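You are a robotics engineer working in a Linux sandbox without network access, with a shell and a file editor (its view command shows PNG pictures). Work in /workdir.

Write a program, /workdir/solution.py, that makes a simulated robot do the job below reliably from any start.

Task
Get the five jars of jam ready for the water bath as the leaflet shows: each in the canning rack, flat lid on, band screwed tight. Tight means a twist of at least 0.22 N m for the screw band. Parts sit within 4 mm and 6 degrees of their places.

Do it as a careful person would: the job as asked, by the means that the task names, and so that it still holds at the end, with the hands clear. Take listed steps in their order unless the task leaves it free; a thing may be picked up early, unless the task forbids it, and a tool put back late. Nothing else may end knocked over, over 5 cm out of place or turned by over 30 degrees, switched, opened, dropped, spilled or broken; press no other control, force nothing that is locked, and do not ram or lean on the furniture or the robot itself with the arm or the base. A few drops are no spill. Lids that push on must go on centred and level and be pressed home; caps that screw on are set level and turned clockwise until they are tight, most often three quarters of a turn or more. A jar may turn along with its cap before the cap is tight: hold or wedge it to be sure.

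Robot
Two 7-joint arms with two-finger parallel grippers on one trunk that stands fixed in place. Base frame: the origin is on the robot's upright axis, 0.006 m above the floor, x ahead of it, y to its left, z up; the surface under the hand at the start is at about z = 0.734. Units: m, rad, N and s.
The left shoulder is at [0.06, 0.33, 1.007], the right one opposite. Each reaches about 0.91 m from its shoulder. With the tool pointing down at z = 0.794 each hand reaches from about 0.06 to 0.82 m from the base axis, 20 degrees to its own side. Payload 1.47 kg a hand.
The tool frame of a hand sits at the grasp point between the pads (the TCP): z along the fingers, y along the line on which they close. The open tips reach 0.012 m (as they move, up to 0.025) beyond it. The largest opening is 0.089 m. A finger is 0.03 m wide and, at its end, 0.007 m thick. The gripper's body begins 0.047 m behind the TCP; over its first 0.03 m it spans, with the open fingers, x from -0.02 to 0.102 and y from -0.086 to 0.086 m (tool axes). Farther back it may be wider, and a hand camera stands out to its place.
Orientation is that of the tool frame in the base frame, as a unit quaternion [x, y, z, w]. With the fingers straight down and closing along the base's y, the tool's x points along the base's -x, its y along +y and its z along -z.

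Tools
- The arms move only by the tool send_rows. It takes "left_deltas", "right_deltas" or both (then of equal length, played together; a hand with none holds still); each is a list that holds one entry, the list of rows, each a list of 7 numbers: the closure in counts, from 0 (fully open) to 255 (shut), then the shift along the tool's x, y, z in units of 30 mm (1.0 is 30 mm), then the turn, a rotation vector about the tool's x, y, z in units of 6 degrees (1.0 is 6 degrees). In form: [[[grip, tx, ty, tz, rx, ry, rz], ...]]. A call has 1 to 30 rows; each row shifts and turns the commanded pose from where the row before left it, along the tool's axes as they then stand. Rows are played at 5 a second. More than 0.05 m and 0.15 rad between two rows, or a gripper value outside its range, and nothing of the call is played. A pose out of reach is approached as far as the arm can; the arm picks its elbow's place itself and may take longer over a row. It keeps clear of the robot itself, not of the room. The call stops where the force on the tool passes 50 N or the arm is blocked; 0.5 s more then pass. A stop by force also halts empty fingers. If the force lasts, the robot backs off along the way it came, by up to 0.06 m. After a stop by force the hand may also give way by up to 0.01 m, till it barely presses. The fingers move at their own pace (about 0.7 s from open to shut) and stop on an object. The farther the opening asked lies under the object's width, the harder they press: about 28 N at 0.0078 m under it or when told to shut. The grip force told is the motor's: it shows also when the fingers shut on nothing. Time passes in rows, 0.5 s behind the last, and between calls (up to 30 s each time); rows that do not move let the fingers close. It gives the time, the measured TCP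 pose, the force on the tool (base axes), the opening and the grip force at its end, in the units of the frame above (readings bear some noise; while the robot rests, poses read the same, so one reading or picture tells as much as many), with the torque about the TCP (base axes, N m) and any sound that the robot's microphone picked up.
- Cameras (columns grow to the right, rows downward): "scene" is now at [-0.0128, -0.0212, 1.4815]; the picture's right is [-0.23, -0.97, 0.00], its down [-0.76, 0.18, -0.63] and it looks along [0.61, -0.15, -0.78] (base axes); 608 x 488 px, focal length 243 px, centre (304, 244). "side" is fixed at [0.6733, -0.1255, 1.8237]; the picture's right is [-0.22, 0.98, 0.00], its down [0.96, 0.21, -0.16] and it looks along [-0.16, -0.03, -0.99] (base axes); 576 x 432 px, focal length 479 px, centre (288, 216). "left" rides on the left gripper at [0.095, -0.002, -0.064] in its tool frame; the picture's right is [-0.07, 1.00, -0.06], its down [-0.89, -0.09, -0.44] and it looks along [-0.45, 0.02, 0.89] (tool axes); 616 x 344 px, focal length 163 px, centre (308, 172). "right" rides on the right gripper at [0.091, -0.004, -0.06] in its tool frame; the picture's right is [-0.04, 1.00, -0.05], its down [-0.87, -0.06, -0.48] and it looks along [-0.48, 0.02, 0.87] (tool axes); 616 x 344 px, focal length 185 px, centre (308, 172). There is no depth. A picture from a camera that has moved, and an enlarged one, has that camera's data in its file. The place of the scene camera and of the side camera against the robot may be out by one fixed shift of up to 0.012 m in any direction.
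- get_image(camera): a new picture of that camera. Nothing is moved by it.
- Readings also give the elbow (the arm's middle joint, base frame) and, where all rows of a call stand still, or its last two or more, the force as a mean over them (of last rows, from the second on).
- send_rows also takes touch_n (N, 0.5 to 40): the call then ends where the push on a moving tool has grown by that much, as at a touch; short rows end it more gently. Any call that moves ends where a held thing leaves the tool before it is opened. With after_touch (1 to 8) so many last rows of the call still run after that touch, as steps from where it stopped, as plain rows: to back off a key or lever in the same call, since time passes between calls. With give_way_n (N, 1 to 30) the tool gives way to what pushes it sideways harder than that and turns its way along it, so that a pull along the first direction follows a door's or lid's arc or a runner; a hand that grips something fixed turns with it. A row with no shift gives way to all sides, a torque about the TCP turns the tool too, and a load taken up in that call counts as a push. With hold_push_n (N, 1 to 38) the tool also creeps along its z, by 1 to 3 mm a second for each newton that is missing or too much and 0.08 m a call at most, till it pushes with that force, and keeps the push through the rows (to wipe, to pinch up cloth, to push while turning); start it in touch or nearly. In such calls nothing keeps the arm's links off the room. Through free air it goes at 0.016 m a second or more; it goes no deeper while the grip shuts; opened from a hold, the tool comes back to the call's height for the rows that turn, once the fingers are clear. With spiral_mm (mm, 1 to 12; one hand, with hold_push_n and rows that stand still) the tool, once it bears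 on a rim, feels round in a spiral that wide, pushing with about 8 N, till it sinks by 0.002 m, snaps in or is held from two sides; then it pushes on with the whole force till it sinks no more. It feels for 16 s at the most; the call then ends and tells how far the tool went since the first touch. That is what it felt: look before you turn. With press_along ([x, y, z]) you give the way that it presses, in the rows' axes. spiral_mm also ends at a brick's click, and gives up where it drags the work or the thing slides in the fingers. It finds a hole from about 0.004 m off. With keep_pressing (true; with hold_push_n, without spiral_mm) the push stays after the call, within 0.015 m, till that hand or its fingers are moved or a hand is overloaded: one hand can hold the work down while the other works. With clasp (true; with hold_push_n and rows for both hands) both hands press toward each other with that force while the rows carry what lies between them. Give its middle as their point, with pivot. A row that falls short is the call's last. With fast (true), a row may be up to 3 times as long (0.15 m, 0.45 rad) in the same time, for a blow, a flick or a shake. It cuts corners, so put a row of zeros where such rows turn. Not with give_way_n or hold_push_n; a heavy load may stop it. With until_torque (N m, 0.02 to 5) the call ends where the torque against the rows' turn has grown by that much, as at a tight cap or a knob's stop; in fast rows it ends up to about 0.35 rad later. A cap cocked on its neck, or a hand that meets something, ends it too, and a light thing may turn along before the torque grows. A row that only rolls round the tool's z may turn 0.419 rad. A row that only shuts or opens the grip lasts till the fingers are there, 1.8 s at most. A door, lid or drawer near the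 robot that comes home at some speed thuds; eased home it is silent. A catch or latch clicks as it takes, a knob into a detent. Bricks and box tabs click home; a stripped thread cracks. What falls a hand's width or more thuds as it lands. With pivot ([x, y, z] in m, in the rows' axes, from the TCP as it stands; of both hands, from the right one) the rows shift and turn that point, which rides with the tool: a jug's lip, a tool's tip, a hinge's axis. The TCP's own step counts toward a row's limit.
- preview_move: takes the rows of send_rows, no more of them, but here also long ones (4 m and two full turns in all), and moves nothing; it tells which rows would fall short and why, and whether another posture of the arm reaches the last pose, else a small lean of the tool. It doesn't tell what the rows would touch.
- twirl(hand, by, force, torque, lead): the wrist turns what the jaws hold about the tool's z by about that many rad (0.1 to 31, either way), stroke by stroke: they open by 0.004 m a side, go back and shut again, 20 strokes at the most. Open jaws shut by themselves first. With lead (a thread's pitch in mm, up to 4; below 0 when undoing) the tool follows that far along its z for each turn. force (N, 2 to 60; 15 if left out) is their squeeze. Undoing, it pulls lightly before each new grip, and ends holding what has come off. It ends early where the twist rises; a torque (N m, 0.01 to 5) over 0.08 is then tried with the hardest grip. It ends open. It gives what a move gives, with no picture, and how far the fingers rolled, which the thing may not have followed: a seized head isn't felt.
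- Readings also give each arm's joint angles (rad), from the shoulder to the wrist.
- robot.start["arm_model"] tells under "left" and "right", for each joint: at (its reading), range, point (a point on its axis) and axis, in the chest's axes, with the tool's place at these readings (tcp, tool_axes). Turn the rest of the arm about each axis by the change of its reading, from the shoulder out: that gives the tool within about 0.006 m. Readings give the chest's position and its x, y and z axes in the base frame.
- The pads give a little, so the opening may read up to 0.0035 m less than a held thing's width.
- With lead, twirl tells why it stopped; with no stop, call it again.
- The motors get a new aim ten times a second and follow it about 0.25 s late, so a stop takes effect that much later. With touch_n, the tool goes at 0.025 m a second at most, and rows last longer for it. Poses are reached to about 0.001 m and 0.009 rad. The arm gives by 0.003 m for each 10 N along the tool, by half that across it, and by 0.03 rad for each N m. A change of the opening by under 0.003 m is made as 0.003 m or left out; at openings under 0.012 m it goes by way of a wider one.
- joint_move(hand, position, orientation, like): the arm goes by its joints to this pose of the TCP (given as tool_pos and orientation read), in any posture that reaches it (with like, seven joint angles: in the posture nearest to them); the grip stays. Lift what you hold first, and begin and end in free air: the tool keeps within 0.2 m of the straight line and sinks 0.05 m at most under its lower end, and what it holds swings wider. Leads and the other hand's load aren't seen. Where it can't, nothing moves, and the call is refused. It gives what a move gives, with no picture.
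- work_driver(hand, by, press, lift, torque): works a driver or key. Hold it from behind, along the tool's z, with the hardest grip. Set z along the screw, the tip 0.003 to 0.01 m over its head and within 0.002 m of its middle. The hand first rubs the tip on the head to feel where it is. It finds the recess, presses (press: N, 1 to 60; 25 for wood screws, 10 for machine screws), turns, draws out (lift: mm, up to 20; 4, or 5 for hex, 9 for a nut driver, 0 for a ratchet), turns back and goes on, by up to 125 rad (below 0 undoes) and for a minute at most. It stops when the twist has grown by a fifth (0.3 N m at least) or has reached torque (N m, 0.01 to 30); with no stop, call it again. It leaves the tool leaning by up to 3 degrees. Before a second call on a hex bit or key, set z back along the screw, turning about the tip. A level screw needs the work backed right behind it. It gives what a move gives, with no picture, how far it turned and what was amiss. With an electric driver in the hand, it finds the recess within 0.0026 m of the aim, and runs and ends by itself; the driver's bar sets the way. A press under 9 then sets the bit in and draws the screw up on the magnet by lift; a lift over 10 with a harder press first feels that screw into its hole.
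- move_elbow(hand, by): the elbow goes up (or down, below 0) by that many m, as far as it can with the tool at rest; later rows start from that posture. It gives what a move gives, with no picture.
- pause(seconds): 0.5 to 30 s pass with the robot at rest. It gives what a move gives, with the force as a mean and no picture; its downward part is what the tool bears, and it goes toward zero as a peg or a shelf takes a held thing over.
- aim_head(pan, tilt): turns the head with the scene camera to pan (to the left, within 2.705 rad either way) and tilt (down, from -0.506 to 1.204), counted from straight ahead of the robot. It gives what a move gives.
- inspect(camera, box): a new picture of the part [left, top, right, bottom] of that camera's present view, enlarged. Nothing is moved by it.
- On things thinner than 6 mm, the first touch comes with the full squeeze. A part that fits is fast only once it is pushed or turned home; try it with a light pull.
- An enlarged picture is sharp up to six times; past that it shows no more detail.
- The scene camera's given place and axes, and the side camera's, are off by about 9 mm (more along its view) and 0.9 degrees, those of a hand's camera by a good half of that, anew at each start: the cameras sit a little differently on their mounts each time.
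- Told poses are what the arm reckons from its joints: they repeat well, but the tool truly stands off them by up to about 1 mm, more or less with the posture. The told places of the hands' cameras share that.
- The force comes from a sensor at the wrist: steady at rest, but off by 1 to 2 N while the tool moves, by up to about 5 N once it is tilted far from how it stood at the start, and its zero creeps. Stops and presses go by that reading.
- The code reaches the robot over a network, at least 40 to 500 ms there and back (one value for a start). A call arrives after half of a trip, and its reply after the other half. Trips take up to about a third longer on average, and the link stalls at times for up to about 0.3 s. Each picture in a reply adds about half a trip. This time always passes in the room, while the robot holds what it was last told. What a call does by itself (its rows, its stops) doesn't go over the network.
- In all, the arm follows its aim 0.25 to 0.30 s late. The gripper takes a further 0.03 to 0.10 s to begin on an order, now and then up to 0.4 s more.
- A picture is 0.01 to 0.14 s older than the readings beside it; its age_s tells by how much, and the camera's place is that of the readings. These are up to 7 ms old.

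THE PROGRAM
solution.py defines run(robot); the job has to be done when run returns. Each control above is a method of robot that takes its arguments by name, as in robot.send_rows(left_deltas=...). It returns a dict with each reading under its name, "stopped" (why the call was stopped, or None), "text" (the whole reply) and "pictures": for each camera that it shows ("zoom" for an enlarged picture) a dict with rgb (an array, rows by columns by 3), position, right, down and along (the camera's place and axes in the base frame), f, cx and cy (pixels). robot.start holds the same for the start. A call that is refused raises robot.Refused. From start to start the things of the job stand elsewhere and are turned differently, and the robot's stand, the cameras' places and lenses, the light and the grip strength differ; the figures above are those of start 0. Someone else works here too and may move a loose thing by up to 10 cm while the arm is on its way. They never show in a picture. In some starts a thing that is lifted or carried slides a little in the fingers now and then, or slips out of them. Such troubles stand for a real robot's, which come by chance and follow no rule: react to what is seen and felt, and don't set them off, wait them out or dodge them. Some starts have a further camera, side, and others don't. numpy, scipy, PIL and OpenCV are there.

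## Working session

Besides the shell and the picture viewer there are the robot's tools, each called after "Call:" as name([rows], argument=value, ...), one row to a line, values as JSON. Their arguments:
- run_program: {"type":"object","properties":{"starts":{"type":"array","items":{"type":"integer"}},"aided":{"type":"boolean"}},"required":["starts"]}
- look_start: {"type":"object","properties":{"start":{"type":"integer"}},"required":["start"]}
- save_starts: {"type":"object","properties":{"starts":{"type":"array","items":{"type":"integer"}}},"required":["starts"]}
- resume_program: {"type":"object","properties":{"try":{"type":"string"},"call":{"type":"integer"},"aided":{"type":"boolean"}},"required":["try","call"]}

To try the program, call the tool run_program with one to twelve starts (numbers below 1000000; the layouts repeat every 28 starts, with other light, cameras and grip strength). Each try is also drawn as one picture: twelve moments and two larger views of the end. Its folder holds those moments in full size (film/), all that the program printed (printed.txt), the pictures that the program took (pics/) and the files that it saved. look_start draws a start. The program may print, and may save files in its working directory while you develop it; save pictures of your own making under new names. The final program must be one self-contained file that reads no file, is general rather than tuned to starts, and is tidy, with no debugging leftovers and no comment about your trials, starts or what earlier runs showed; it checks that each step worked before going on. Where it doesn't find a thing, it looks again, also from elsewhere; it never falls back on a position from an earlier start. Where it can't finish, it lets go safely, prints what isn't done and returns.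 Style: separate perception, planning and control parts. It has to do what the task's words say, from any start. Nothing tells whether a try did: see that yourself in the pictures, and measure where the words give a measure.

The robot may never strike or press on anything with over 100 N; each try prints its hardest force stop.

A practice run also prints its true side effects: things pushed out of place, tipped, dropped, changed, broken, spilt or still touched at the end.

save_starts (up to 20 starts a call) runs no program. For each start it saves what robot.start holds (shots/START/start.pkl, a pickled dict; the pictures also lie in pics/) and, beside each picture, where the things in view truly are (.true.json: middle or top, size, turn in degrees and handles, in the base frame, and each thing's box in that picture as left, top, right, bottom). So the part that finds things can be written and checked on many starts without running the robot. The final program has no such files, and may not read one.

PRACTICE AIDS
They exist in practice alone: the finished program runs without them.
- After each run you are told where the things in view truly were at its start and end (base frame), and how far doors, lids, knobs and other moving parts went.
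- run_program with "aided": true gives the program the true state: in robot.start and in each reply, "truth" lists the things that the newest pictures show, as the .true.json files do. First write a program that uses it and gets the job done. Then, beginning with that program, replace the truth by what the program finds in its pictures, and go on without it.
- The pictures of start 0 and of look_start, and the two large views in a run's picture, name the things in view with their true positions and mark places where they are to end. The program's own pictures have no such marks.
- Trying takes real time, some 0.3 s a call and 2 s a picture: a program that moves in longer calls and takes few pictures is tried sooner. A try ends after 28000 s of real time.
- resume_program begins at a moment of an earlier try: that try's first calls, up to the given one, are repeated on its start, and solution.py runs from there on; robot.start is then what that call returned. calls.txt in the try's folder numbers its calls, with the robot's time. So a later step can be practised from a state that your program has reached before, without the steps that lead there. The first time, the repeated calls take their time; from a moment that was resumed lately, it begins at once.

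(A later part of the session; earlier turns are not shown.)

```bash
cd /workdir && cat src/3_model.py
```

```text
# =============================================================================
# Planning: what the arms reach and what is in their way
# =============================================================================

class Kinematics:
    """One arm's geometry. Joint angles come as rows of seven, one row for each pose."""

    def __init__(self, model, chest):
        self.zero = np.array(model["at"])
        self.low, self.high = np.array(model["range"]).T
        self.points = chest.apply(model["point"])
        self.axes = np.array([chest.R @ unit(axis) for axis in model["axis"]])
        self.tool = chest @ Pose(np.array(model["tcp"]), turn(rotvec(np.array(model["tool_axes"]).T)))
        self.shoulder = self.points[0]
        self.roll_sign = np.sign(self.axes[6] @ self.tool.R[:, 2])
        self.length = np.linalg.norm(np.diff(self.points[[0, 3, 4]], axis=0), axis=1).sum()

    def forward(self, angles):
        """The tool's poses, and a point on and the direction of each joint's axis."""
        link, points, axes = Pose(np.zeros((len(angles), 3)), np.eye(3)), [], []
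        for point, axis, change in zip(self.points, self.axes, (angles - self.zero).T):
            points.append(link.apply(point))
            axes.append(link.R @ axis)
            R = about(axis, change)
            link = link @ Pose(point - R @ point, R)
        return link @ self.tool, np.stack(points, 1), np.stack(axes, 1)

    def elbow_up(self, goals, wrist=0.0):
        """Rough postures for the goals, with the forearm rolled by the given angle."""
        angles = np.tile([0.0, 0.25, 0.0, 1.7, wrist, 1.2, 0.0], (len(goals), 1))
        angles[:, 0] = self.axes[0, 2] * azimuth((goals.p - 0.25 * goals.R[:, :, 2] - self.shoulder).T)
        return angles

    def solve(self, goals, near=None):
        """Postures for the goals, and their costs: infinite where out of reach."""
        angles = self.elbow_up(goals) if near is None else near
        for _ in range(14):
            tool, points, axes = self.forward(angles)
            rest = tool.R.swapaxes(1, 2) @ goals.R
            roll = np.arctan2(rest[:, 1, 0] - rest[:, 0, 1], rest[:, 0, 0] + rest[:, 1, 1])
            miss = np.c_[goals.p - tool.p, 0.2 * rotvec(goals.R @ (tool.R @ about(UP, roll)).swapaxes(1, 2))]
            rates = np.concatenate([np.cross(axes, tool.p[:, None] - points), 0.2 * axes], 2)
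            change = rates @ np.linalg.solve(rates.swapaxes(1, 2) @ rates + 1e-4 * np.eye(6), miss[..., None])
            angles = angles + change[..., 0] / np.maximum(1.0, np.abs(change).max(1) / 0.4)
            angles[:, 6] = wrap(angles[:, 6] + self.roll_sign * roll)
        span = np.linalg.norm(points[:, 4] - self.shoulder, axis=1)
        leeway = np.minimum(angles - self.low, self.high - angles)
        cost = (penalty(self.length - span, 0.015, 0.06) + penalty(span, 0.17, 0.28)
                + penalty(leeway[:, :6].min(1), 0.1, 0.4) + penalty(leeway[:, 6], 0.3, 0.8))
        return angles, np.where(np.linalg.norm(miss, axis=1) < 0.001, cost, np.inf)


def penalty(margin, least, enough):
    """0 for an ample margin, rising to 1 at the least one, infinite below it."""
    return np.where(margin < least, np.inf, np.clip((enough - margin) / (enough - least), 0, 1) ** 2)


def tip_length(opening):
    """How far the fingertips reach beyond the tool point."""
    return np.interp(opening, [0.0, 0.042, 0.054, 0.072, 0.089], [0.025, 0.0233, 0.0215, 0.018, 0.012])


def box_distance(points, low, high):
    outside = np.maximum(low - points, points - high)
    return np.linalg.norm(np.maximum(outside, 0), axis=-1) + np.minimum(outside.max(-1), 0)


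class Shape:
    """A hand as boxes in its tool frame, with the fingers anywhere between two openings."""

    def __init__(self, camera, narrow, wide):
        tip, inner, outer = tip_length(narrow), narrow / 2, wide / 2
        finger = np.array([[[-PAD_HALF_WIDTH, inner, tip - 0.04], [PAD_HALF_WIDTH, outer + 0.0075, tip]],
                           [[-0.009, inner, tip - 0.045], [0.009, outer + 0.0135, tip - 0.009]],
                           [[-0.018, inner, tip - 0.062], [0.018, outer + 0.026, tip - 0.04]],
                           [[-0.012, inner, tip - 0.095], [0.012, outer + 0.046, tip - 0.06]]])
        body = np.array([[[-0.028, -0.053, -0.09], [0.028, 0.053, -0.047]],
                         [[-0.038, -0.053, -0.16], [0.038, 0.053, -0.09]],
                         [[-0.057, -0.028, -0.122], [-0.028, 0.028, -0.083]],
                         [[-0.043, -0.058, -0.3], [0.043, 0.058, -0.16]],
                         [[0.03, -0.008, -0.135], [camera[0], 0.008, camera[2] - 0.02]],
                         camera + np.array([[-0.015, -0.015, -0.04], [0.025, 0.015, 0.002]])])
        body += np.array([-0.004, 0.004])[:, None]
        self.boxes = np.vstack([finger, np.sort(finger * [1, -1, 1], axis=1), body])
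        spacings = [0.007, 0.007, 0.02, 0.02] * 2 + [0.025] * len(body)
        self.points = np.vstack([self.skin(*box, spacing) for box, spacing in zip(self.boxes, spacings)])

    @staticmethod
    def skin(low, high, spacing):
        sides = [np.linspace(a, b, int(np.ceil((b - a) / spacing)) + 1) for a, b in zip(low, high)]
        points = np.stack(np.meshgrid(*sides), -1).reshape(-1, 3)
        return points[((points == low) | (points == high)).sum(1) >= 2]

    def distance(self, points):
        return min(box_distance(points, *box).min() for box in self.boxes)


class Obstacles:
    """The things on the table as upright cylinders, with the leaflet and the ground."""

    def __init__(self, rack, parts, leaflet, ground):
        self.rack, self.leaflet, self.ground = rack, leaflet, ground
        tops = [(rack.centre, PLATE_RADIUS), (rack.centre + UP * KNOB_HEIGHT * rack.scale, KNOB_RADIUS)]
        tops += [(rack.seat(ring) + UP * RING_HEIGHT * rack.scale, RING_RADIUS) for ring in range(COUNT)]
        for part in parts:
            steps = JAR_PROFILE if part.kind == "jar" else [(RADIUS[part.kind], 0.0)]
            highest = part.top + UP * part.radius * np.sin(part.tilt)
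            tops += [(highest - part.axis * depth * rack.scale, radius) for radius, depth in steps]
        self.cylinders = [(top, radius * rack.scale) for top, radius in tops]

    def to_leaflet(self, points):
        if self.leaflet is None:
            return np.full(np.shape(points)[:-1], np.inf)
        width, length = LEAFLET_SIZE
        return box_distance(self.leaflet.inverse().apply(points), [0.0, -width / 2, -0.1], [0.3, width / 2, length])

    def clearance(self, points):
        """For each row of points, the least distance from anything but the ground."""
        least = np.minimum(self.to_leaflet(points).min(1) - 0.01, 0.03)
        for top, radius in self.cylinders:
            rows, columns = np.nonzero(points[..., 2] < top[2] + 0.03)
            offsets = points[rows, columns] - top
            np.minimum.at(least, rows, np.maximum(np.hypot(offsets[:, 0], offsets[:, 1]) - radius, offsets[:, 2]))
        return least

    def cost(self, poses, shape):
        """How tight the poses are for the hand; far to the sides there may be walls."""
        points = poses.apply(shape.points)
        aside = np.maximum(np.abs(points[..., 1] - self.rack.centre[1]).max(1) - 0.5, 0)
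        grounded = (points[..., 2] - self.ground.height(points)).min(1) < 0.001
        return np.where(grounded, np.inf, 2 * penalty(self.clearance(points), 0.0005, 0.012) + 15 * aside)


# =============================================================================
# Planning: holds, strokes and paths
# =============================================================================

YAWS = np.radians(np.arange(0, 360, 10))
LEANS = np.radians([0, 8, 16, 24, 32, -8, -16])
# How far the fingertips go under a part's top, the preferred depth first.
DEPTHS = {"jar": (0.031,), "lid": (0.0045, 0.0028), "band": (0.012, 0.009, 0.006)}
LEAST_DEPTH = {"jar": 0.0235, "lid": 0.0025, "band": 0.004}
# How much wider than a part the jaws open, on the table and in the rack.
WIDE, SNUG = 0.018, 0.009


def pointing(lean):
    """The tool's axes, fingers down and camera ahead, with the wrist leaning back."""
    return about(Y, -lean) @ np.diag([1.0, -1.0, -1.0])


def hold_at(part, lean, depth):
    """The tool in the part's frame when its fingertips are that far under the top."""
    R = pointing(lean)
    return Pose(-UP * depth - R[:, 2] * tip_length(2 * part.radius), R)


def holds_of(part):
    """The ways to hold a part, with what each costs."""
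    for lean in LEANS:
        for depth in DEPTHS[part.kind]:
            if part.kind != "lid":
                depth -= PAD_HALF_WIDTH * abs(np.sin(lean)) / part.scale
            if depth >= LEAST_DEPTH[part.kind]:
                yield hold_at(part, lean, depth * part.scale), abs(lean) + 200 * (DEPTHS[part.kind][0] - depth)


def around(part, hold, yaws=YAWS):
    """The tool's poses for a hold, all round the part's axis."""
    return Pose(part.top, tilt_to(part.axis) @ about(UP, yaws)) @ hold


def aligned(pose, held, place):
    """The tool pose nearest to this one that has the held part upright at its place."""
    R = tilt_to(pose.R @ held.axis).T @ pose.R
    return Pose(place.top - R @ held.top, R)


def between(start, goal, step):
    """Evenly spaced poses up to the goal."""
    rest = rotvec(start.R.T @ goal.R)
    count = max(np.linalg.norm(goal.p - start.p) / step, np.linalg.norm(rest) / TURN_STEP, 1)
    shares = np.linspace(0, 1, int(np.ceil(count)) + 1)[1:]
    return Pose(start.p + np.outer(shares, goal.p - start.p), start.R @ about(rest, shares))


@dataclass
class Twist:
    """Where the turning hand holds a band while the other one presses on the lid."""
    hand: str
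    grip: Pose
    ready: Pose
    approach: Pose
    press: Pose
    posture: np.ndarray

    def shifted(self, shift):
        poses = (self.grip, self.ready, self.approach, self.press)
        return Twist(self.hand, *(pose.shifted(shift) for pose in poses), self.posture)


class Planner:
    def __init__(self, kinematics, cameras):
        self.kinematics, self.cameras = kinematics, cameras

    def shape(self, hand, part, spare):
        return Shape(self.cameras[hand], 2 * part.radius, 2 * part.radius + spare)

    def rate(self, hand, poses, shape, obstacles):
        """The cost of working at each pose, coming from above, and the wrist's roll there."""
        height = obstacles.rack.table + CARRY_HEIGHT
        angles, cost = self.kinematics[hand].solve(poses.shifted(np.outer(height - poses.p[:, 2], UP)))
        fit = np.isfinite(cost)
        if fit.any():
            cost[fit] += obstacles.cost(poses[fit], shape)
        return cost, angles[:, 6]

    def hold_costs(self, hand, part, spare, obstacles):
        """For each way to hold the part, the cost of the best pose that holds it so."""
        if level_distance(part.top, self.kinematics[hand].shoulder) > 0.87:
            return np.array([np.inf for _ in holds_of(part)])
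        shape = self.shape(hand, part, spare)
        poses = Pose.join([around(part, hold, YAWS[::2]) for hold, _ in holds_of(part)])
        return self.rate(hand, poses, shape, obstacles)[0].reshape(-1, len(YAWS[::2])).min(1)

    def transfer(self, parts, places, obstacles_without, busy):
        """Which hand takes which part to which place next, so that all can be served."""
        own = np.array([cost for _, cost in holds_of(parts[0])])
        picks, puts = (np.array([[self.hold_costs(hand, part, spare, obstacles_without(part)) for hand in HANDS]
                                 for part in group]) for group, spare in ((parts, WIDE), (places, SNUG)))
        costs = (picks[:, None] + puts[None] + own).min(3)
        pairs = list(zip(*linear_sum_assignment(np.minimum(costs.min(2), 50.0))))
        change = [0.0 if hand == busy else 0.2 for hand in HANDS]
        cost, i, j, h = min((costs[i, j, h] + change[h] + 3 * parts[i].failures, i, j, h)
                            for i, j in pairs for h in (0, 1))
        if not np.isfinite(cost):
            raise Mishap(f"no hand can bring a {parts[0].kind} to the rack")
        return HANDS[h], i, j, puts[j, h] + own

    def best_pose(self, hand, part, holds, spare, obstacles, roll):
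        """The cheapest pose for any of the holds (with their costs), near the wrist's present roll."""
        poses = Pose.join([around(part, hold) for hold, _ in holds])
        cost, rolls = self.rate(hand, poses, self.shape(hand, part, spare), obstacles)
        cost += np.repeat([extra for _, extra in holds], len(YAWS)) + 0.06 * np.abs(rolls - roll)
        if not np.isfinite(cost.min()):
            raise Mishap(f"the {hand} hand has no room at the {part.kind}")
        return poses[cost.argmin()]

    def stroke(self, hand, band, holds, obstacles):
        """The start and the angle of the longest clockwise turn, for the first hold that turns well."""
        strokes = []
        for rank, hold in enumerate(holds):
            poses = around(band, hold, -YAWS)
            cost, rolls = self.rate(hand, poses, self.shape(hand, band, SNUG), obstacles)
            free = np.isfinite(cost + np.roll(cost, -1)) & (np.abs(np.roll(rolls, -1) - rolls) < 1.0)
            angles = YAWS[[np.roll(free, -start).argmin() for start in range(len(YAWS))]]
            strokes.append((min(angles.max(), 3.5) - 0.2 * rank, poses[angles.argmax()], angles.max()))
        _, start, angle = max(strokes, key=lambda stroke: stroke[0])
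        if angle < 0.15:
            raise Mishap(f"the {hand} hand has no room to turn the band")
        return start, angle

    def twists(self, band, obstacles):
        """The ways to tighten a band with two hands, the best first."""
        options = []
        for hand, lean, slope, skew in product(HANDS, *np.radians([[16, 23, 30], [24, 30, 36], [0, -10, 10]])):
            other = OTHER[hand]
            turner, presser = self.shape(hand, band, SNUG), Shape(self.cameras[other], PRESS_OPENING, PRESS_OPENING)
            hold = hold_at(band, -lean, DEPTHS["band"][0] * band.scale).swung(UP, skew)
            R = pointing(np.pi / 2 - slope)
            touch = Pose(-UP * LID_RECESS * band.scale - R @ [-PAD_HALF_WIDTH, 0, tip_length(PRESS_OPENING)], R)
            gap = min(turner.distance((hold.swung(UP, swing).inverse() @ touch).apply(presser.points))
                      for swing in (-TWIST_STROKE / 2, TWIST_STROKE / 2))
            if gap < 0:
                continue
            grips = around(band, hold, YAWS + TWIST_STROKE / 2)
            ways_in = [around(band, touch.shifted(-back * X + up * UP))
                       for back, up in ((0.10, 0.08), (0.04, 0.02), (0.0, 0.0))]
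            cost = (obstacles.cost(ways_in[-1], presser) + penalty(gap, 0.0, 0.006)
                    + penalty(-SIDE[other] * np.sin(YAWS), 0.3, 0.9) + lean + 3 * slope + 2 * abs(skew))
            for poses in (grips, grips.swung(band.top, -TWIST_STROKE)):
                cost += self.kinematics[hand].solve(poses.shifted(HOVER * UP))[1] + obstacles.cost(poses, turner)
            for poses in ways_in[::-2]:
                angles, strain = self.kinematics[other].solve(poses, self.kinematics[other].elbow_up(poses, 0.9))
                cost += strain + penalty(angles[:, 5], 0.4, 0.9)
            options += [(cost[k], Twist(hand, grips[k], *(poses[k] for poses in ways_in), angles[k]))
                        for k in np.flatnonzero(np.isfinite(cost))]
        return [twist for _, twist in sorted(options, key=lambda option: option[0])]

    def path(self, hand, start, goal, obstacles):
        """The postures by which an arm goes from one posture in free air to another, clear of things."""
        kinematics, skin = self.kinematics[hand], Shape(self.cameras[hand], 0.05, 0.08).points

        def is_clear(postures):
            poses = kinematics.forward(np.vstack([np.linspace(a, b, 15) for a, b in zip(postures, postures[1:])]))[0]
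            room = obstacles.to_leaflet(poses.apply(skin)).min(1) if obstacles else np.ones(2)
            heights = poses.p[:, 2]
            return heights.min() > heights[[0, -1]].min() - 0.008 and room.min() > min(*room[[0, -1]], 0.03) - 0.003

        if is_clear([start, goal]):
            return [goal]
        halfway = (start + goal)[None] / 2
        for back, up in product((0.0, 0.04, 0.08, 0.12, 0.16), (0.02, 0.05, 0.09)):
            pose = kinematics.forward(halfway)[0].shifted(up * UP - back * X)
            (detour,), (cost,) = kinematics.solve(pose, halfway)
            if np.isfinite(cost) and is_clear([start, detour, goal]):
                return [detour, goal]
        raise Mishap(f"there is no clear way for the {hand} hand")

    def lookouts(self, hand, point, obstacles, attitudes):
        """Poses in reach from which the hand's camera sees the point, turned and tilted as asked."""
        kinematics, shape = self.kinematics[hand], Shape(self.cameras[hand], 0.05, 0.089)
        outward = about(UP, azimuth(point - kinematics.shoulder))
        for yaw, back, aside in attitudes:
            R = outward @ turn([aside, -back, 0.0]) @ about(UP, yaw) @ pointing(0.0)
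            place = point - 0.12 * R[:, 2] - 0.03 * R[:, 0]
            place[2] = obstacles.rack.table + CARRY_HEIGHT
            poses = Pose(place - np.outer(np.arange(0, 0.16, 0.01), outward[:, 0]), R)
            good = (kinematics.solve(poses)[1] < 1.5) & (obstacles.clearance(poses.apply(shape.points)) > 0.025)
            if good.any():
                yield poses[good.argmax()]

    def park(self, hand):
        """High and to its own side, out of the head camera's way."""
        return Pose(np.array([0.33, 0.38 * SIDE[hand], 1.12]), about(UP, -0.5 * SIDE[hand]) @ pointing(0.0))
```

```bash
cd /workdir && cat src/4_control.py
```

```text
# =============================================================================
# Control
# =============================================================================

GRIP_OPENINGS = [0.0, 0.0104, 0.0187, 0.0367, 0.054, 0.072, 0.0889]
SHUT = 255
GRIP_COUNTS = [SHUT, 225, 200, 150, 100, 50, 0]
ROW_SHIFT, ROW_TURN = 0.03, np.radians(6)
ARM_GIVE, WRIST_GIVE = 0.0003, 0.05


class Arm:
    """One arm with its hand: its latest readings and the moves made of rows."""

    def __init__(self, robot, hand, readings):
        self.robot, self.hand, self.readings = robot, hand, readings
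        self.closure = 0

    def read(self, name):
        return np.array(self.readings[f"{self.hand}_{name}"], float)

    @property
    def pose(self):
        return Pose(self.read("tool_pos"), Rotation.from_quat(self.read("orientation")).as_matrix())

    @property
    def posture(self):
        return self.read("joint angles")

    @property
    def roll(self):
        return self.posture[6]

    @property
    def holding(self):
        return self.closure == SHUT and self.read("opening") > 0.002

    def take_in(self, reply):
        """Note a move's readings; True if it ended at a touch, or as open fingers came away from something."""
        self.readings.update(reply)
        reason = reply["stopped"]
        if reason and "asked" not in reason and (self.closure == SHUT or "left the tool" not in reason):
            raise Mishap(reason)
        if "out of reach" in reply["text"]:
            raise Mishap(f"the {self.hand} hand fell short")
        return bool(reason)

    def go(self, pose, posture):
        self.take_in(self.robot.joint_move(hand=self.hand, position=pose.p.tolist(), like=posture.tolist(),
                                           orientation=Rotation.from_matrix(np.array(pose.R)).as_quat().tolist()))

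    def play(self, motions, **options):
        rows = [[self.closure, *map(float, motion)] for motion in motions]
        calls = [{f"{self.hand}_deltas": [rows[first:first + 30]]} for first in range(0, len(rows), 30)]
        return any(self.take_in(self.robot.send_rows(**call, **options)) for call in calls)

    def follow(self, poses, rest=1, **options):
        steps = Pose.join([self.pose, poses[:-1]]).inverse() @ poses
        motions = np.c_[steps.p / ROW_SHIFT, rotvec(steps.R) / ROW_TURN]
        return self.play(np.vstack([motions, np.zeros((rest, 6))]), **options)

    def move(self, goal, step=0.02):
        for _ in range(3):
            if not self.follow(between(self.pose, goal, step)):
                break

    def feel(self, goal, step=0.005, force=3.0):
        """Go toward the goal until something is touched twice at one place; True if so."""
        touched = np.full(3, np.inf)
        for _ in range(8):
            if not self.follow(between(self.pose, goal, step), rest=0, touch_n=force):
                return False
            if np.linalg.norm(self.pose.p - touched) < 0.002 or np.linalg.norm(self.pose.p - goal.p) < 0.004:
                break
            touched, step = self.pose.p, min(step, 0.002)
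        return True

    def approach(self, goal):
        if self.feel(goal, force=4.0):
            raise Mishap(f"the {self.hand} hand met something on its way")

    def settle(self, goal):
        """Take out what a longer move has left of the way to the goal."""
        for _ in range(2):
            rest = self.pose.inverse() @ goal
            if np.linalg.norm(rest.p) > 0.0005 or np.linalg.norm(rotvec(rest.R)) > 0.012:
                self.move(goal)

    def rise(self, height):
        if self.pose.p[2] < height - 0.005:
            self.move(self.pose.shifted(UP * (height - self.pose.p[2])), 0.015)

    def grip(self, opening):
        closure = int(round(np.interp(opening, GRIP_OPENINGS, GRIP_COUNTS)))
        if closure != self.closure:
            self.closure = closure
            self.play(np.zeros((1, 6)))

    def swing(self, centre, angle, step=TURN_STEP, **options):
        """Turn about the vertical through the centre, clockwise if the angle is above 0."""
        angles = np.linspace(0, -angle, int(np.ceil(abs(angle) / step)) + 1)[1:]
        return self.follow(self.pose.swung(centre, angles), **options)

    def load(self, point):
        """The force on the hand, and its moment about the point."""
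        force = self.read("contact_force")
        return np.array([force, self.read("torque") + np.cross(self.pose.p - point, force)])

    def bear_down(self, point, force, unloaded):
        """Build up a straight push on the point with the edges of both fingertips, and keep it."""
        attitude, along = self.pose.R, heading(azimuth(self.pose.R[:, 2]))
        for share in (0.2, 0.4, 0.6, 0.8, 0.95, 1.0, 1.0):
            push, moment = self.load(point) - unloaded
            attitude = turn(along * (moment @ along) * WRIST_GIVE) @ attitude
            goal = Pose(self.pose.p + push * [1, 1, 0] * ARM_GIVE, attitude)
            self.follow(goal[None], rest=3, keep_pressing=True, **self.pressing(share * force, -attitude[:, 0]))

    def pressing(self, force, way=-UP):
        """The options of a call that keeps pushing that way."""
        return {"hold_push_n": force, "press_along": (self.pose.R.T @ way).tolist()}


class Cameras:
    """Takes pictures and corrects them for the cameras' mounting errors."""

    def __init__(self, robot, arms):
        self.robot, self.arms = robot, arms
        views = {name: View.of(name, robot.start["pictures"][name]) for name in ("scene", *HANDS)}
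        self.lenses = {**views, **{hand: replace(views[hand], pose=arms[hand].pose.inverse() @ views[hand].pose)
                                   for hand in HANDS}}
        self.errors = {}

    def view(self, camera, picture):
        return View.of(camera, picture).corrected(self.errors.get(camera, np.zeros(6)))

    def whole(self, camera):
        return self.view(camera, self.robot.get_image(camera=camera)["pictures"][camera])

    def zoom(self, camera, centres, radius):
        """An enlarged view that takes in level discs round the centres."""
        lens = self.lenses[camera]
        if camera in HANDS:
            lens = replace(lens, pose=self.arms[camera].pose @ lens.pose)
        rims = np.reshape(centres, (-1, 1, 3)) + radius * heading(YAWS)
        pixels = np.clip(lens.project(rims.reshape(-1, 3)), 0, lens.size)
        if np.ptp(pixels, axis=0).min() < 8:
            return self.whole(camera)
        box = [int(value) for value in (*pixels.min(0), *pixels.max(0))]
        return self.view(camera, self.robot.inspect(camera=camera, box=box)["pictures"]["zoom"])

    def aim_head(self, point):
        way = point - self.lenses["scene"].pose.p
        self.robot.aim_head(pan=float(azimuth(way)), tilt=float(min(-np.arcsin(unit(way)[2]), 1.2)))
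        self.lenses["scene"] = self.whole("scene")
```

```bash
cd /workdir && cat src/5_job.py
```

```text
# =============================================================================
# The job
# =============================================================================

TABLE_GUESS = 0.738
RESISTING_TWIST, LEAST_TWIST, AIMED_TWIST = 0.14, 0.245, 0.29
RUNNING_PUSH, HOLDING_PUSH = 6.0, 34.0
THREAD_PITCH, THREAD_LENGTH = 0.0042, 0.0065
# Where the top of each part belongs, above the rack's plate.
SEATED = {"jar": 0.0645, "lid": 0.0657, "band": 0.0672}
# Turn of the camera from straight out, lean toward the shoulder, lean to the side.
ATTITUDES = [(2.2, 0.0, 0.0), (1.3, 0.1, 0.5), (0.0, 0.65, 0.0), (-1.3, 0.1, -0.5), (-2.2, 0.0, 0.0)]
SECOND_LOOKS = [(1.0, 0.1, 0.0), (-1.0, 0.1, 0.0)]


def sits_at(part, place, proud):
    """Whether a part sits level at its place. A band may have drawn its jar across the ring's play."""
    aside, higher = level_distance(part.top, place.top), part.top[2] - place.top[2]
    return aside < (0.006 if part.kind == "band" else 0.0035) and -0.004 < higher < proud + 0.003 and part.tilt < 0.08


class Job:
    def __init__(self, robot):
        readings = dict(robot.start)
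        chest = Pose(np.array(readings["chest position"]), turn(rotvec(np.array(readings["chest axes"]).T)))
        self.troubles = (Mishap, robot.Refused)
        self.arms = {hand: Arm(robot, hand, readings) for hand in HANDS}
        self.cameras = Cameras(robot, self.arms)
        self.planner = Planner({hand: Kinematics(readings["arm_model"][hand], chest) for hand in HANDS},
                               {hand: self.cameras.lenses[hand].pose.p for hand in HANDS})
        self.rack = self.leaflet = self.ground = self.origin = None
        self.loose = []
        self.rings = [{} for _ in range(COUNT)]
        self.twists = [0.0] * COUNT

    # ---- getting about ----

    def obstacles(self, spared=None):
        """All that is in the way, but for what stands where the spared part does."""
        parts = self.loose + [part for ring in self.rings for part in ring.values()]
        parts = [part for part in parts if spared is None or level_distance(part.top, spared.top) > 0.02]
        return Obstacles(self.rack, parts, self.leaflet, self.ground)

    def above(self, pose):
        return pose.shifted(UP * (self.rack.table + CARRY_HEIGHT - pose.p[2]))

    def travel(self, arm, goal, near=None):
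        """Go through free air by the joints, to a posture with the elbow up unless another is given."""
        kinematics = self.planner.kinematics[arm.hand]
        (posture,), _ = kinematics.solve(goal[None], None if near is None else near[None])
        for detour in self.planner.path(arm.hand, arm.posture, posture, self.rack and self.obstacles())[:-1]:
            arm.go(kinematics.forward(detour[None])[0][0], detour)
        arm.go(goal, posture)

    def drawn_in(self, arm, pose):
        """Above a pose and a little toward the shoulder, where the arm reaches more easily."""
        return self.above(pose.shifted(0.03 * unit(self.planner.kinematics[arm.hand].shoulder - pose.p)))

    def is_parked(self, hand):
        return np.linalg.norm(self.arms[hand].pose.p - self.planner.park(hand).p) < 0.03

    def park(self, *hands):
        for hand in hands:
            if not self.is_parked(hand):
                self.arms[hand].rise((self.rack.table if self.rack else TABLE_GUESS) + CARRY_HEIGHT)
                self.travel(self.arms[hand], self.planner.park(hand))

    def take_arm(self, hand):
        self.park(OTHER[hand])
        return self.arms[hand]

    # ---- looking ----

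    def spot_rack(self, scale, scales):
        """A sighting of the rack by the head camera, wherever it stands."""
        z = self.rack.centre[2] if self.rack else TABLE_GUESS + PLATE_THICKNESS
        for aside in (0.0, -0.3, 0.3):
            middle = np.array([0.55, aside, z])
            if aside:
                self.cameras.aim_head(middle)
            for place in rack_candidates(self.cameras.zoom("scene", middle, 0.36), z):
                sighting = sight_rack(self.cameras.zoom("scene", place, 0.15), Rack(place, 0.0, scale), scales, 0.05)
                if sighting:
                    return sighting
        raise Mishap("the rack isn't to be seen")

    def calibrate(self):
        """Find the rack and, by its holes seen from many sides, how the cameras truly sit."""
        self.park(*HANDS)
        first = self.spot_rack(1.0, np.arange(0.86, 1.2, 0.02))
        self.rack, sightings = first.rack, [first]
        self.leaflet = find_leaflet(self.cameras.whole("scene"), self.rack)
        for hand in HANDS:
            arm = self.take_arm(hand)
            for pose in self.planner.lookouts(hand, self.rack.centre, self.obstacles(), ATTITUDES):
                self.travel(arm, pose)
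                view = self.cameras.zoom(hand, self.rack.centre, 0.125)
                sightings += filter(None, [sight_rack(view, self.rack, np.arange(0.9, 1.11, 0.02), 0.045)])
        self.park(*HANDS)
        last = sight_rack(self.cameras.zoom("scene", self.rack.centre, 0.14), self.rack)
        if not last or level_distance(last.rack.centre, self.rack.centre) > 0.002:
            raise Mishap("the rack has been moved")
        if any(sum(sighting.view.camera == hand for sighting in sightings) < 3 for hand in HANDS):
            raise Mishap("the hands' cameras don't make out the rack")
        rack, errors = calibrate(sightings, self.rack)
        self.rack = find_rings([s.view.corrected(errors[s.view.camera]) for s in sightings], rack)
        self.cameras.errors = errors

    def model(self, kind, place):
        """A part as it would lie at that place of the table: lids on pegs, the rest maybe on a board."""
        scale = self.rack.scale
        foot = BOARD_THICKNESS + PEG_HEIGHT * scale if kind == "lid" else BOARD_THICKNESS / 2
        return Part(kind, np.r_[place[:2], self.rack.table + foot + HEIGHT[kind] * scale], UP, scale)

    def seated(self, kind, ring):
        """A part as it is to sit at a ring, over what is there already."""
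        below = [part.top for other, part in self.rings[ring].items() if other != kind] or [self.rack.seat(ring)]
        height = self.rack.centre[2] + SEATED[kind] * self.rack.scale
        return Part(kind, np.r_[np.mean(below, 0)[:2], height], UP, self.rack.scale)

    def open_rings(self, kind):
        return [ring for ring in range(COUNT) if len(self.rings[ring]) == list(SEATED).index(kind)]

    def gather(self, view, middle, half):
        """Add the loose parts that the view shows round a place."""
        obstacles = self.obstacles()

        def allowed(place):
            return (not self.rack.covers(place) and obstacles.to_leaflet(place) > 0.005
                    and all(level_distance(place, part.top) > 0.035 for part in self.loose))

        for kind in SEATED:
            if all(kind in ring for ring in self.rings):
                continue
            for part in find_parts(view, self.model(kind, middle), half, allowed):
                if kind == "jar" and view.camera == "scene":
                    closer = self.cameras.zoom("scene", part.middle, 0.08)
                    part, = best_of([part, fit_part(closer, self.model(kind, part.top), 0.015)], 1)
                if allowed(part.top):
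                    self.loose.append(part)

    def follow_rack(self, rack):
        """Take the rack to stand as now seen, with all that is in it."""
        change = Pose(rack.centre, about(UP, rack.yaw - self.rack.yaw)) @ Pose(-self.rack.centre, np.eye(3))
        self.rings = [{kind: part.moved(change) for kind, part in ring.items()} for ring in self.rings]
        self.rack = rack

    def survey(self, kind):
        """See how things stand now; look on from elsewhere while parts of the kind are missing."""
        self.park(*HANDS)
        sighting = sight_rack(self.cameras.zoom("scene", self.rack.centre, 0.14), self.rack, reach=0.008)
        if sighting:
            self.follow_rack(sighting.rack)
        else:
            sighting = self.spot_rack(self.rack.scale, (1.0,))
            rack = find_rings([sighting.view], sighting.rack)
            self.follow_rack(replace(rack, yaw=nearest_yaw(rack.yaw, self.rack.yaw, 2 * np.pi / COUNT)))
        view = self.cameras.whole("scene")
        self.leaflet, self.ground = find_leaflet(view, self.rack), Ground(view, self.rack)
        before, self.loose = self.loose, [part for part in self.loose if self.rack.covers(part.top)]
        looks = [("scene", 0.0, aside, 0.36) for aside in (0.33, -0.33)]
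        looks += [("scene", ahead, aside, 0.22) for ahead in (-0.15, 0.15) for aside in (0.5, 0.17, -0.17, -0.5)]
        looks += [(hand, ahead, aside * SIDE[hand], 0.22) for hand in HANDS
                  for ahead, aside in ((0.05, 0.08), (0.1, 0.35), (-0.12, 0.3))]
        for number, (camera, ahead, aside, half) in enumerate(looks):
            if number >= 2 and sum(part.kind == kind for part in self.loose) >= len(self.open_rings(kind)):
                break
            middle = self.rack.centre + [ahead, aside, 0.0]
            if camera in HANDS:
                for pose in self.planner.lookouts(camera, middle, self.obstacles(), [(0.0, 0.2, 0.0)]):
                    self.travel(self.take_arm(camera), pose)
            self.gather(self.cameras.zoom(camera, middle, half), middle, half)
        for part in self.loose:
            part.failures = sum(old.failures for old in before if level_distance(old.top, part.top) < 0.02)

    def look(self, arm, part, reach, spread):
        """The part as the hand's camera finds it near where it is taken to be, or None."""
        view = self.cameras.zoom(arm.hand, [part.top, part.top - part.axis * part.height], part.radius + 0.025)
        found = fit_part(view, part, reach, spread)
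        return found if is_seen(view, found) else None

    def check(self, arm, part, reach, spread):
        found = self.look(arm, part, reach, spread)
        if not found:
            raise Mishap(f"the {part.kind} isn't where it should be")
        return found

    # ---- picking and placing ----

    def pick(self, arm, part, hold_costs):
        """Take the part up; returns it in the tool's frame."""
        holds = [(hold, cost) for (hold, _), cost in zip(holds_of(part), hold_costs) if np.isfinite(cost)]
        obstacles = self.obstacles(part)
        arm.grip(2 * part.radius + WIDE)
        self.travel(arm, self.above(self.planner.best_pose(arm.hand, part, holds, WIDE, obstacles, arm.roll)))
        guess = part if self.rack.covers(part.top) else self.model(part.kind, part.top)
        part = self.check(arm, guess, 0.015, (0.005, 0.2))
        grasp = self.planner.best_pose(arm.hand, part, holds, WIDE, obstacles, arm.roll)
        clear = part.axis * ((part.top - grasp.p) @ part.axis + 0.04)
        self.travel(arm, self.above(grasp.shifted(clear)))
        arm.approach(grasp.shifted(clear))
        found = self.check(arm, part, 0.004, (0.002, 0.05))
        grasp = grasp.shifted(found.top - part.top)
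        arm.settle(grasp.shifted(clear))
        if arm.feel(grasp, 0.003) and np.linalg.norm(arm.pose.p - grasp.p) > 0.003:
            raise Mishap(f"the fingers don't get down beside the {part.kind}")
        part = self.check(arm, found, 0.004, (0.002, 0.05))
        arm.grip(0.0)
        self.origin = arm.pose
        if abs(arm.read("opening") - 2 * part.radius) > 0.007:
            raise Mishap(f"the fingers didn't shut on the {part.kind}")
        held = part.moved(arm.pose.inverse())
        arm.rise(self.rack.table + CARRY_HEIGHT)
        return held

    def check_held(self, arm, held):
        """The held part in the tool's frame, as it sits there now."""
        if not arm.holding:
            raise Mishap(f"the {held.kind} has slipped out of the fingers")
        return self.check(arm, held.moved(arm.pose), 0.012, (0.005, 0.15)).moved(arm.pose.inverse())

    def check_ring(self, arm, ring):
        """Look at the uppermost thing at a ring, or else at the rack."""
        for kind, part in list(self.rings[ring].items())[-1:]:
            found = self.look(arm, part, 0.006, (0.002, 0.05))
            if found:
                self.rings[ring][kind] = found
                return
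        sighting = sight_rack(self.cameras.zoom(arm.hand, self.rack.centre, 0.11), self.rack, reach=0.008)
        if not sighting:
            raise Mishap("the rack isn't where it was")
        self.follow_rack(sighting.rack)

    def bring(self, arm, held, ring):
        """Set the held part down at its ring; returns it in the tool's frame, and how far above its seat it is."""
        held = self.check_held(arm, held)
        place, hold = self.seated(held.kind, ring), held.frame.inverse()
        if held.kind == "band":
            pose, _ = self.planner.stroke(arm.hand, place, [hold], self.obstacles(place))
        else:
            pose = self.planner.best_pose(arm.hand, place, [(hold, 0.0)], SNUG, self.obstacles(place), arm.roll)
        self.travel(arm, self.above(pose))
        self.check_ring(arm, ring)
        place = self.seated(held.kind, ring)
        clear = UP * ({"jar": RING_HEIGHT, "lid": HEIGHT["lid"], "band": HEIGHT["band"]}[held.kind] * held.scale + 0.008)
        held = self.check_held(arm, held)
        arm.settle(self.above(aligned(arm.pose, held, place)))
        arm.approach(aligned(arm.pose, held, place).shifted(clear))
        held = self.check_held(arm, held)
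        pose = aligned(arm.pose, held, place)
        arm.settle(pose.shifted(clear))
        step, force = (0.002, 6.0) if held.kind == "jar" else (0.001, 3.0)
        arm.feel(pose.shifted(-UP * (0.001 if held.kind == "lid" else 0.003)), step, force)
        return held, arm.pose.p[2] - pose.p[2]

    def put(self, arm, held, ring):
        """Put a jar into its ring or a lid on its jar, and see that it sits."""
        held, gap = self.bring(arm, held, ring)
        if gap > 0.007:
            raise Mishap(f"the {held.kind} doesn't go down to its place")
        self.rings[ring][held.kind], self.origin = held.moved(arm.pose), None
        arm.grip(2 * held.radius + SNUG)
        arm.rise(self.rack.table + CARRY_HEIGHT)
        self.confirm(arm, held.kind, ring)

    def confirm(self, arm, kind, ring, proud=0.0):
        """See that a part sits level at its place, or at most so much higher; else it counts as loose again."""
        place, sightings = self.seated(kind, ring), []
        for lookout in [None, *self.planner.lookouts(arm.hand, place.top, self.obstacles(), SECOND_LOOKS)]:
            if lookout is not None:
                self.travel(arm, lookout)
            part = self.look(arm, place, 0.012, (0.003, 0.1))
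            if part and sits_at(part, place, proud):
                self.rings[ring][kind] = part
                if kind == "band":
                    self.rings[ring] = {name: replace(under, top=np.r_[part.top[:2], under.top[2]])
                                        for name, under in self.rings[ring].items()}
                return
            sightings += filter(None, [part])
        del self.rings[ring][kind]
        self.loose += best_of(sightings, 1)
        raise Mishap(f"the {kind} doesn't sit well")

    # ---- screwing ----

    def regrip(self, arm, band):
        """Take the band anew where the longest stroke begins; returns it as seen, and that stroke's angle."""
        holds = [hold_at(band, lean, DEPTHS["band"][0] * band.scale) for lean in LEANS[LEANS >= 0]]
        start, angle = self.planner.stroke(arm.hand, band, holds, self.obstacles(band))
        arm.grip(2 * band.radius + SNUG)
        arm.rise(arm.pose.p[2] + 0.03)
        self.travel(arm, start.shifted(0.03 * UP))
        found = self.check(arm, band, 0.005, (0.002, 0.05))
        start = start.shifted(found.top - band.top)
        arm.settle(start.shifted(0.02 * UP))
        arm.approach(start)
        arm.grip(0.0)
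        return found, angle

    def screw(self, arm, held, ring):
        """Set a band on its jar and turn it down, stroke by stroke, until the jar turns along."""
        held, gap = self.bring(arm, held, ring)
        if gap > 0.75 * held.height:
            raise Mishap("the band doesn't go over the jar's neck")
        place = self.seated("band", ring)
        _, room = self.planner.stroke(arm.hand, place, [held.frame.inverse()], self.obstacles(place))
        band, turned = held.moved(arm.pose), 0.0
        self.rings[ring]["band"], self.origin = band, None
        while True:
            proud = max(band.top[2] - place.top[2], 0.0)
            needed = 1.5 + 1.25 * 2 * np.pi * proud / THREAD_PITCH
            arm.swing(band.top, min(room, needed), rest=0, **arm.pressing(RUNNING_PUSH))
            turned += room
            if needed <= room or turned > 25.0:
                break
            band, room = self.regrip(arm, replace(held.moved(arm.pose), axis=UP))
            held = band.moved(arm.pose.inverse())
        arm.grip(2 * band.radius + SNUG)
        arm.rise(self.rack.table + CARRY_HEIGHT)
        self.confirm(arm, "band", ring, THREAD_LENGTH)

    def twist(self, arm, band, grip):
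        """Turn the band in short strokes from that grip until it resists; returns the twist that it bore."""
        strokes = []
        for _ in range(40):
            arm.settle(grip)
            unloaded, twists = arm.load(band.top), []
            arm.grip(0.0)
            for _ in range(3):
                arm.swing(band.top, TWIST_STROKE / 3, 0.025, rest=0)
                twists.append((arm.load(band.top) - unloaded)[1, 2])
            arm.grip(2 * band.radius + SNUG)
            if strokes or max(twists) > RESISTING_TWIST:
                strokes.append(np.median(twists))
            else:
                grip = grip.shifted(-UP * THREAD_PITCH * TWIST_STROKE / (2 * np.pi))
            if sum(twist > AIMED_TWIST for twist in strokes) >= 2 or len(strokes) >= 7:
                break
        return max(strokes, default=0.0)

    def hold_down(self, arm, twist, band, force):
        arm.approach(twist.approach)
        arm.approach(twist.press.shifted(0.007 * UP))
        arm.settle(twist.press.shifted(0.007 * UP))
        unloaded = arm.load(band.top)
        if not arm.feel(twist.press.shifted(-0.012 * UP), 0.002):
            raise Mishap("the lid isn't to be felt")
        arm.bear_down(band.top, force, unloaded)

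    def tighten(self, ring, tries):
        """Twist a band tight while the other hand holds the jar down by its lid."""
        band = replace(self.rings[ring]["band"], axis=UP)
        twists = self.planner.twists(band, self.obstacles(band))
        if not twists:
            raise Mishap("there is no room for both hands at the jar")
        twist = twists[min(4 * tries, len(twists) // 2)]
        turner, presser = self.take_arm(twist.hand), self.arms[OTHER[twist.hand]]
        turner.grip(2 * band.radius + SNUG)
        self.travel(turner, self.drawn_in(turner, twist.grip))
        turner.approach(twist.grip.shifted(HOVER * UP))
        found = self.look(turner, band, 0.006, (0.002, 0.05)) or band
        twist = twist.shifted(found.top - band.top)
        turner.settle(twist.grip.shifted(0.025 * UP))
        turner.approach(twist.grip)
        presser.grip(PRESS_OPENING)
        self.travel(presser, twist.ready, twist.posture)
        try:
            self.hold_down(presser, twist, found, HOLDING_PUSH - 2.0 * tries)
            self.twists[ring] = max(self.twists[ring], self.twist(turner, found, twist.grip))
        finally:
            turner.grip(2 * band.radius + SNUG)
            presser.move(presser.pose.shifted(0.018 * UP), 0.004)
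            presser.move(twist.approach)
            presser.move(twist.ready)
            self.park(presser.hand)
            turner.rise(twist.grip.p[2] + HOVER)
            turner.move(self.drawn_in(turner, twist.grip))
        self.confirm(turner, "band", ring, THREAD_LENGTH if self.twists[ring] > RESISTING_TWIST else 0.0)

    # ---- the steps in their order ----

    def let_go(self):
        """Put back what a hand still holds, and take the hands away."""
        for arm in self.arms.values():
            if arm.holding and self.origin is not None and np.linalg.norm(arm.pose.p - self.origin.p) > 0.005:
                arm.rise(self.rack.table + CARRY_HEIGHT)
                self.travel(arm, self.above(self.origin))
                arm.feel(self.origin, 0.003)
            if arm.closure == SHUT:
                arm.grip(arm.read("opening") + SNUG)
        self.park(*HANDS)

    def attempt(self, step, *arguments):
        try:
            step(*arguments)
            return True
        except self.troubles as trouble:
            print(f"Trouble: {trouble}")
            self.let_go()
            return False

    def serve_next(self, kind):
        parts, rings = [part for part in self.loose if part.kind == kind], self.open_rings(kind)
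        if not parts:
            raise Mishap(f"no further {kind} is to be found")
        parts = [part for part in parts if self.rack.covers(part.top) and part.failures < 2] or parts
        busy = next((hand for hand in HANDS if not self.is_parked(hand)), None)
        hand, i, j, costs = self.planner.transfer(parts, [self.seated(kind, ring) for ring in rings],
                                                  self.obstacles, busy)
        arm = self.take_arm(hand)
        parts[i].failures += 1
        held = self.pick(arm, parts[i], costs)
        self.loose.remove(parts[i])
        (self.screw if kind == "band" else self.put)(arm, held, rings[j])

    def serve_all(self, kind):
        for _ in range(7):
            if self.open_rings(kind) and self.attempt(self.survey, kind):
                while self.open_rings(kind) and self.attempt(self.serve_next, kind):
                    pass

    def work(self):
        if not self.cameras.errors and not any(self.attempt(self.calibrate) for _ in range(3)):
            raise Mishap("the rack couldn't be located")
        for kind in SEATED:
            self.serve_all(kind)
        for tries, ring in product(range(3), range(COUNT)):
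            if "band" in self.rings[ring] and self.twists[ring] < LEAST_TWIST:
                self.attempt(self.tighten, ring, tries)
                if "band" not in self.rings[ring]:
                    self.twists[ring] = 0.0
                    self.serve_all("band")
        self.park(*HANDS)

    def report(self):
        for ring, (parts, twist) in enumerate(zip(self.rings, self.twists), 1):
            missing = [kind for kind in SEATED if kind not in parts]
            if missing:
                print(f"Not done: ring {ring} lacks its {', '.join(missing)}.")
            elif twist < LEAST_TWIST:
                print(f"Not done: the band at ring {ring} isn't surely tight; it bore {twist:.2f} N m.")
            else:
                print(f"Ring {ring} is ready; its band bore {twist:.2f} N m.")


def run(robot):
    job = Job(robot)
    try:
        job.attempt(job.work)
    except job.troubles as trouble:
        print(f"The hands couldn't be cleared: {trouble}")
    job.report()
```

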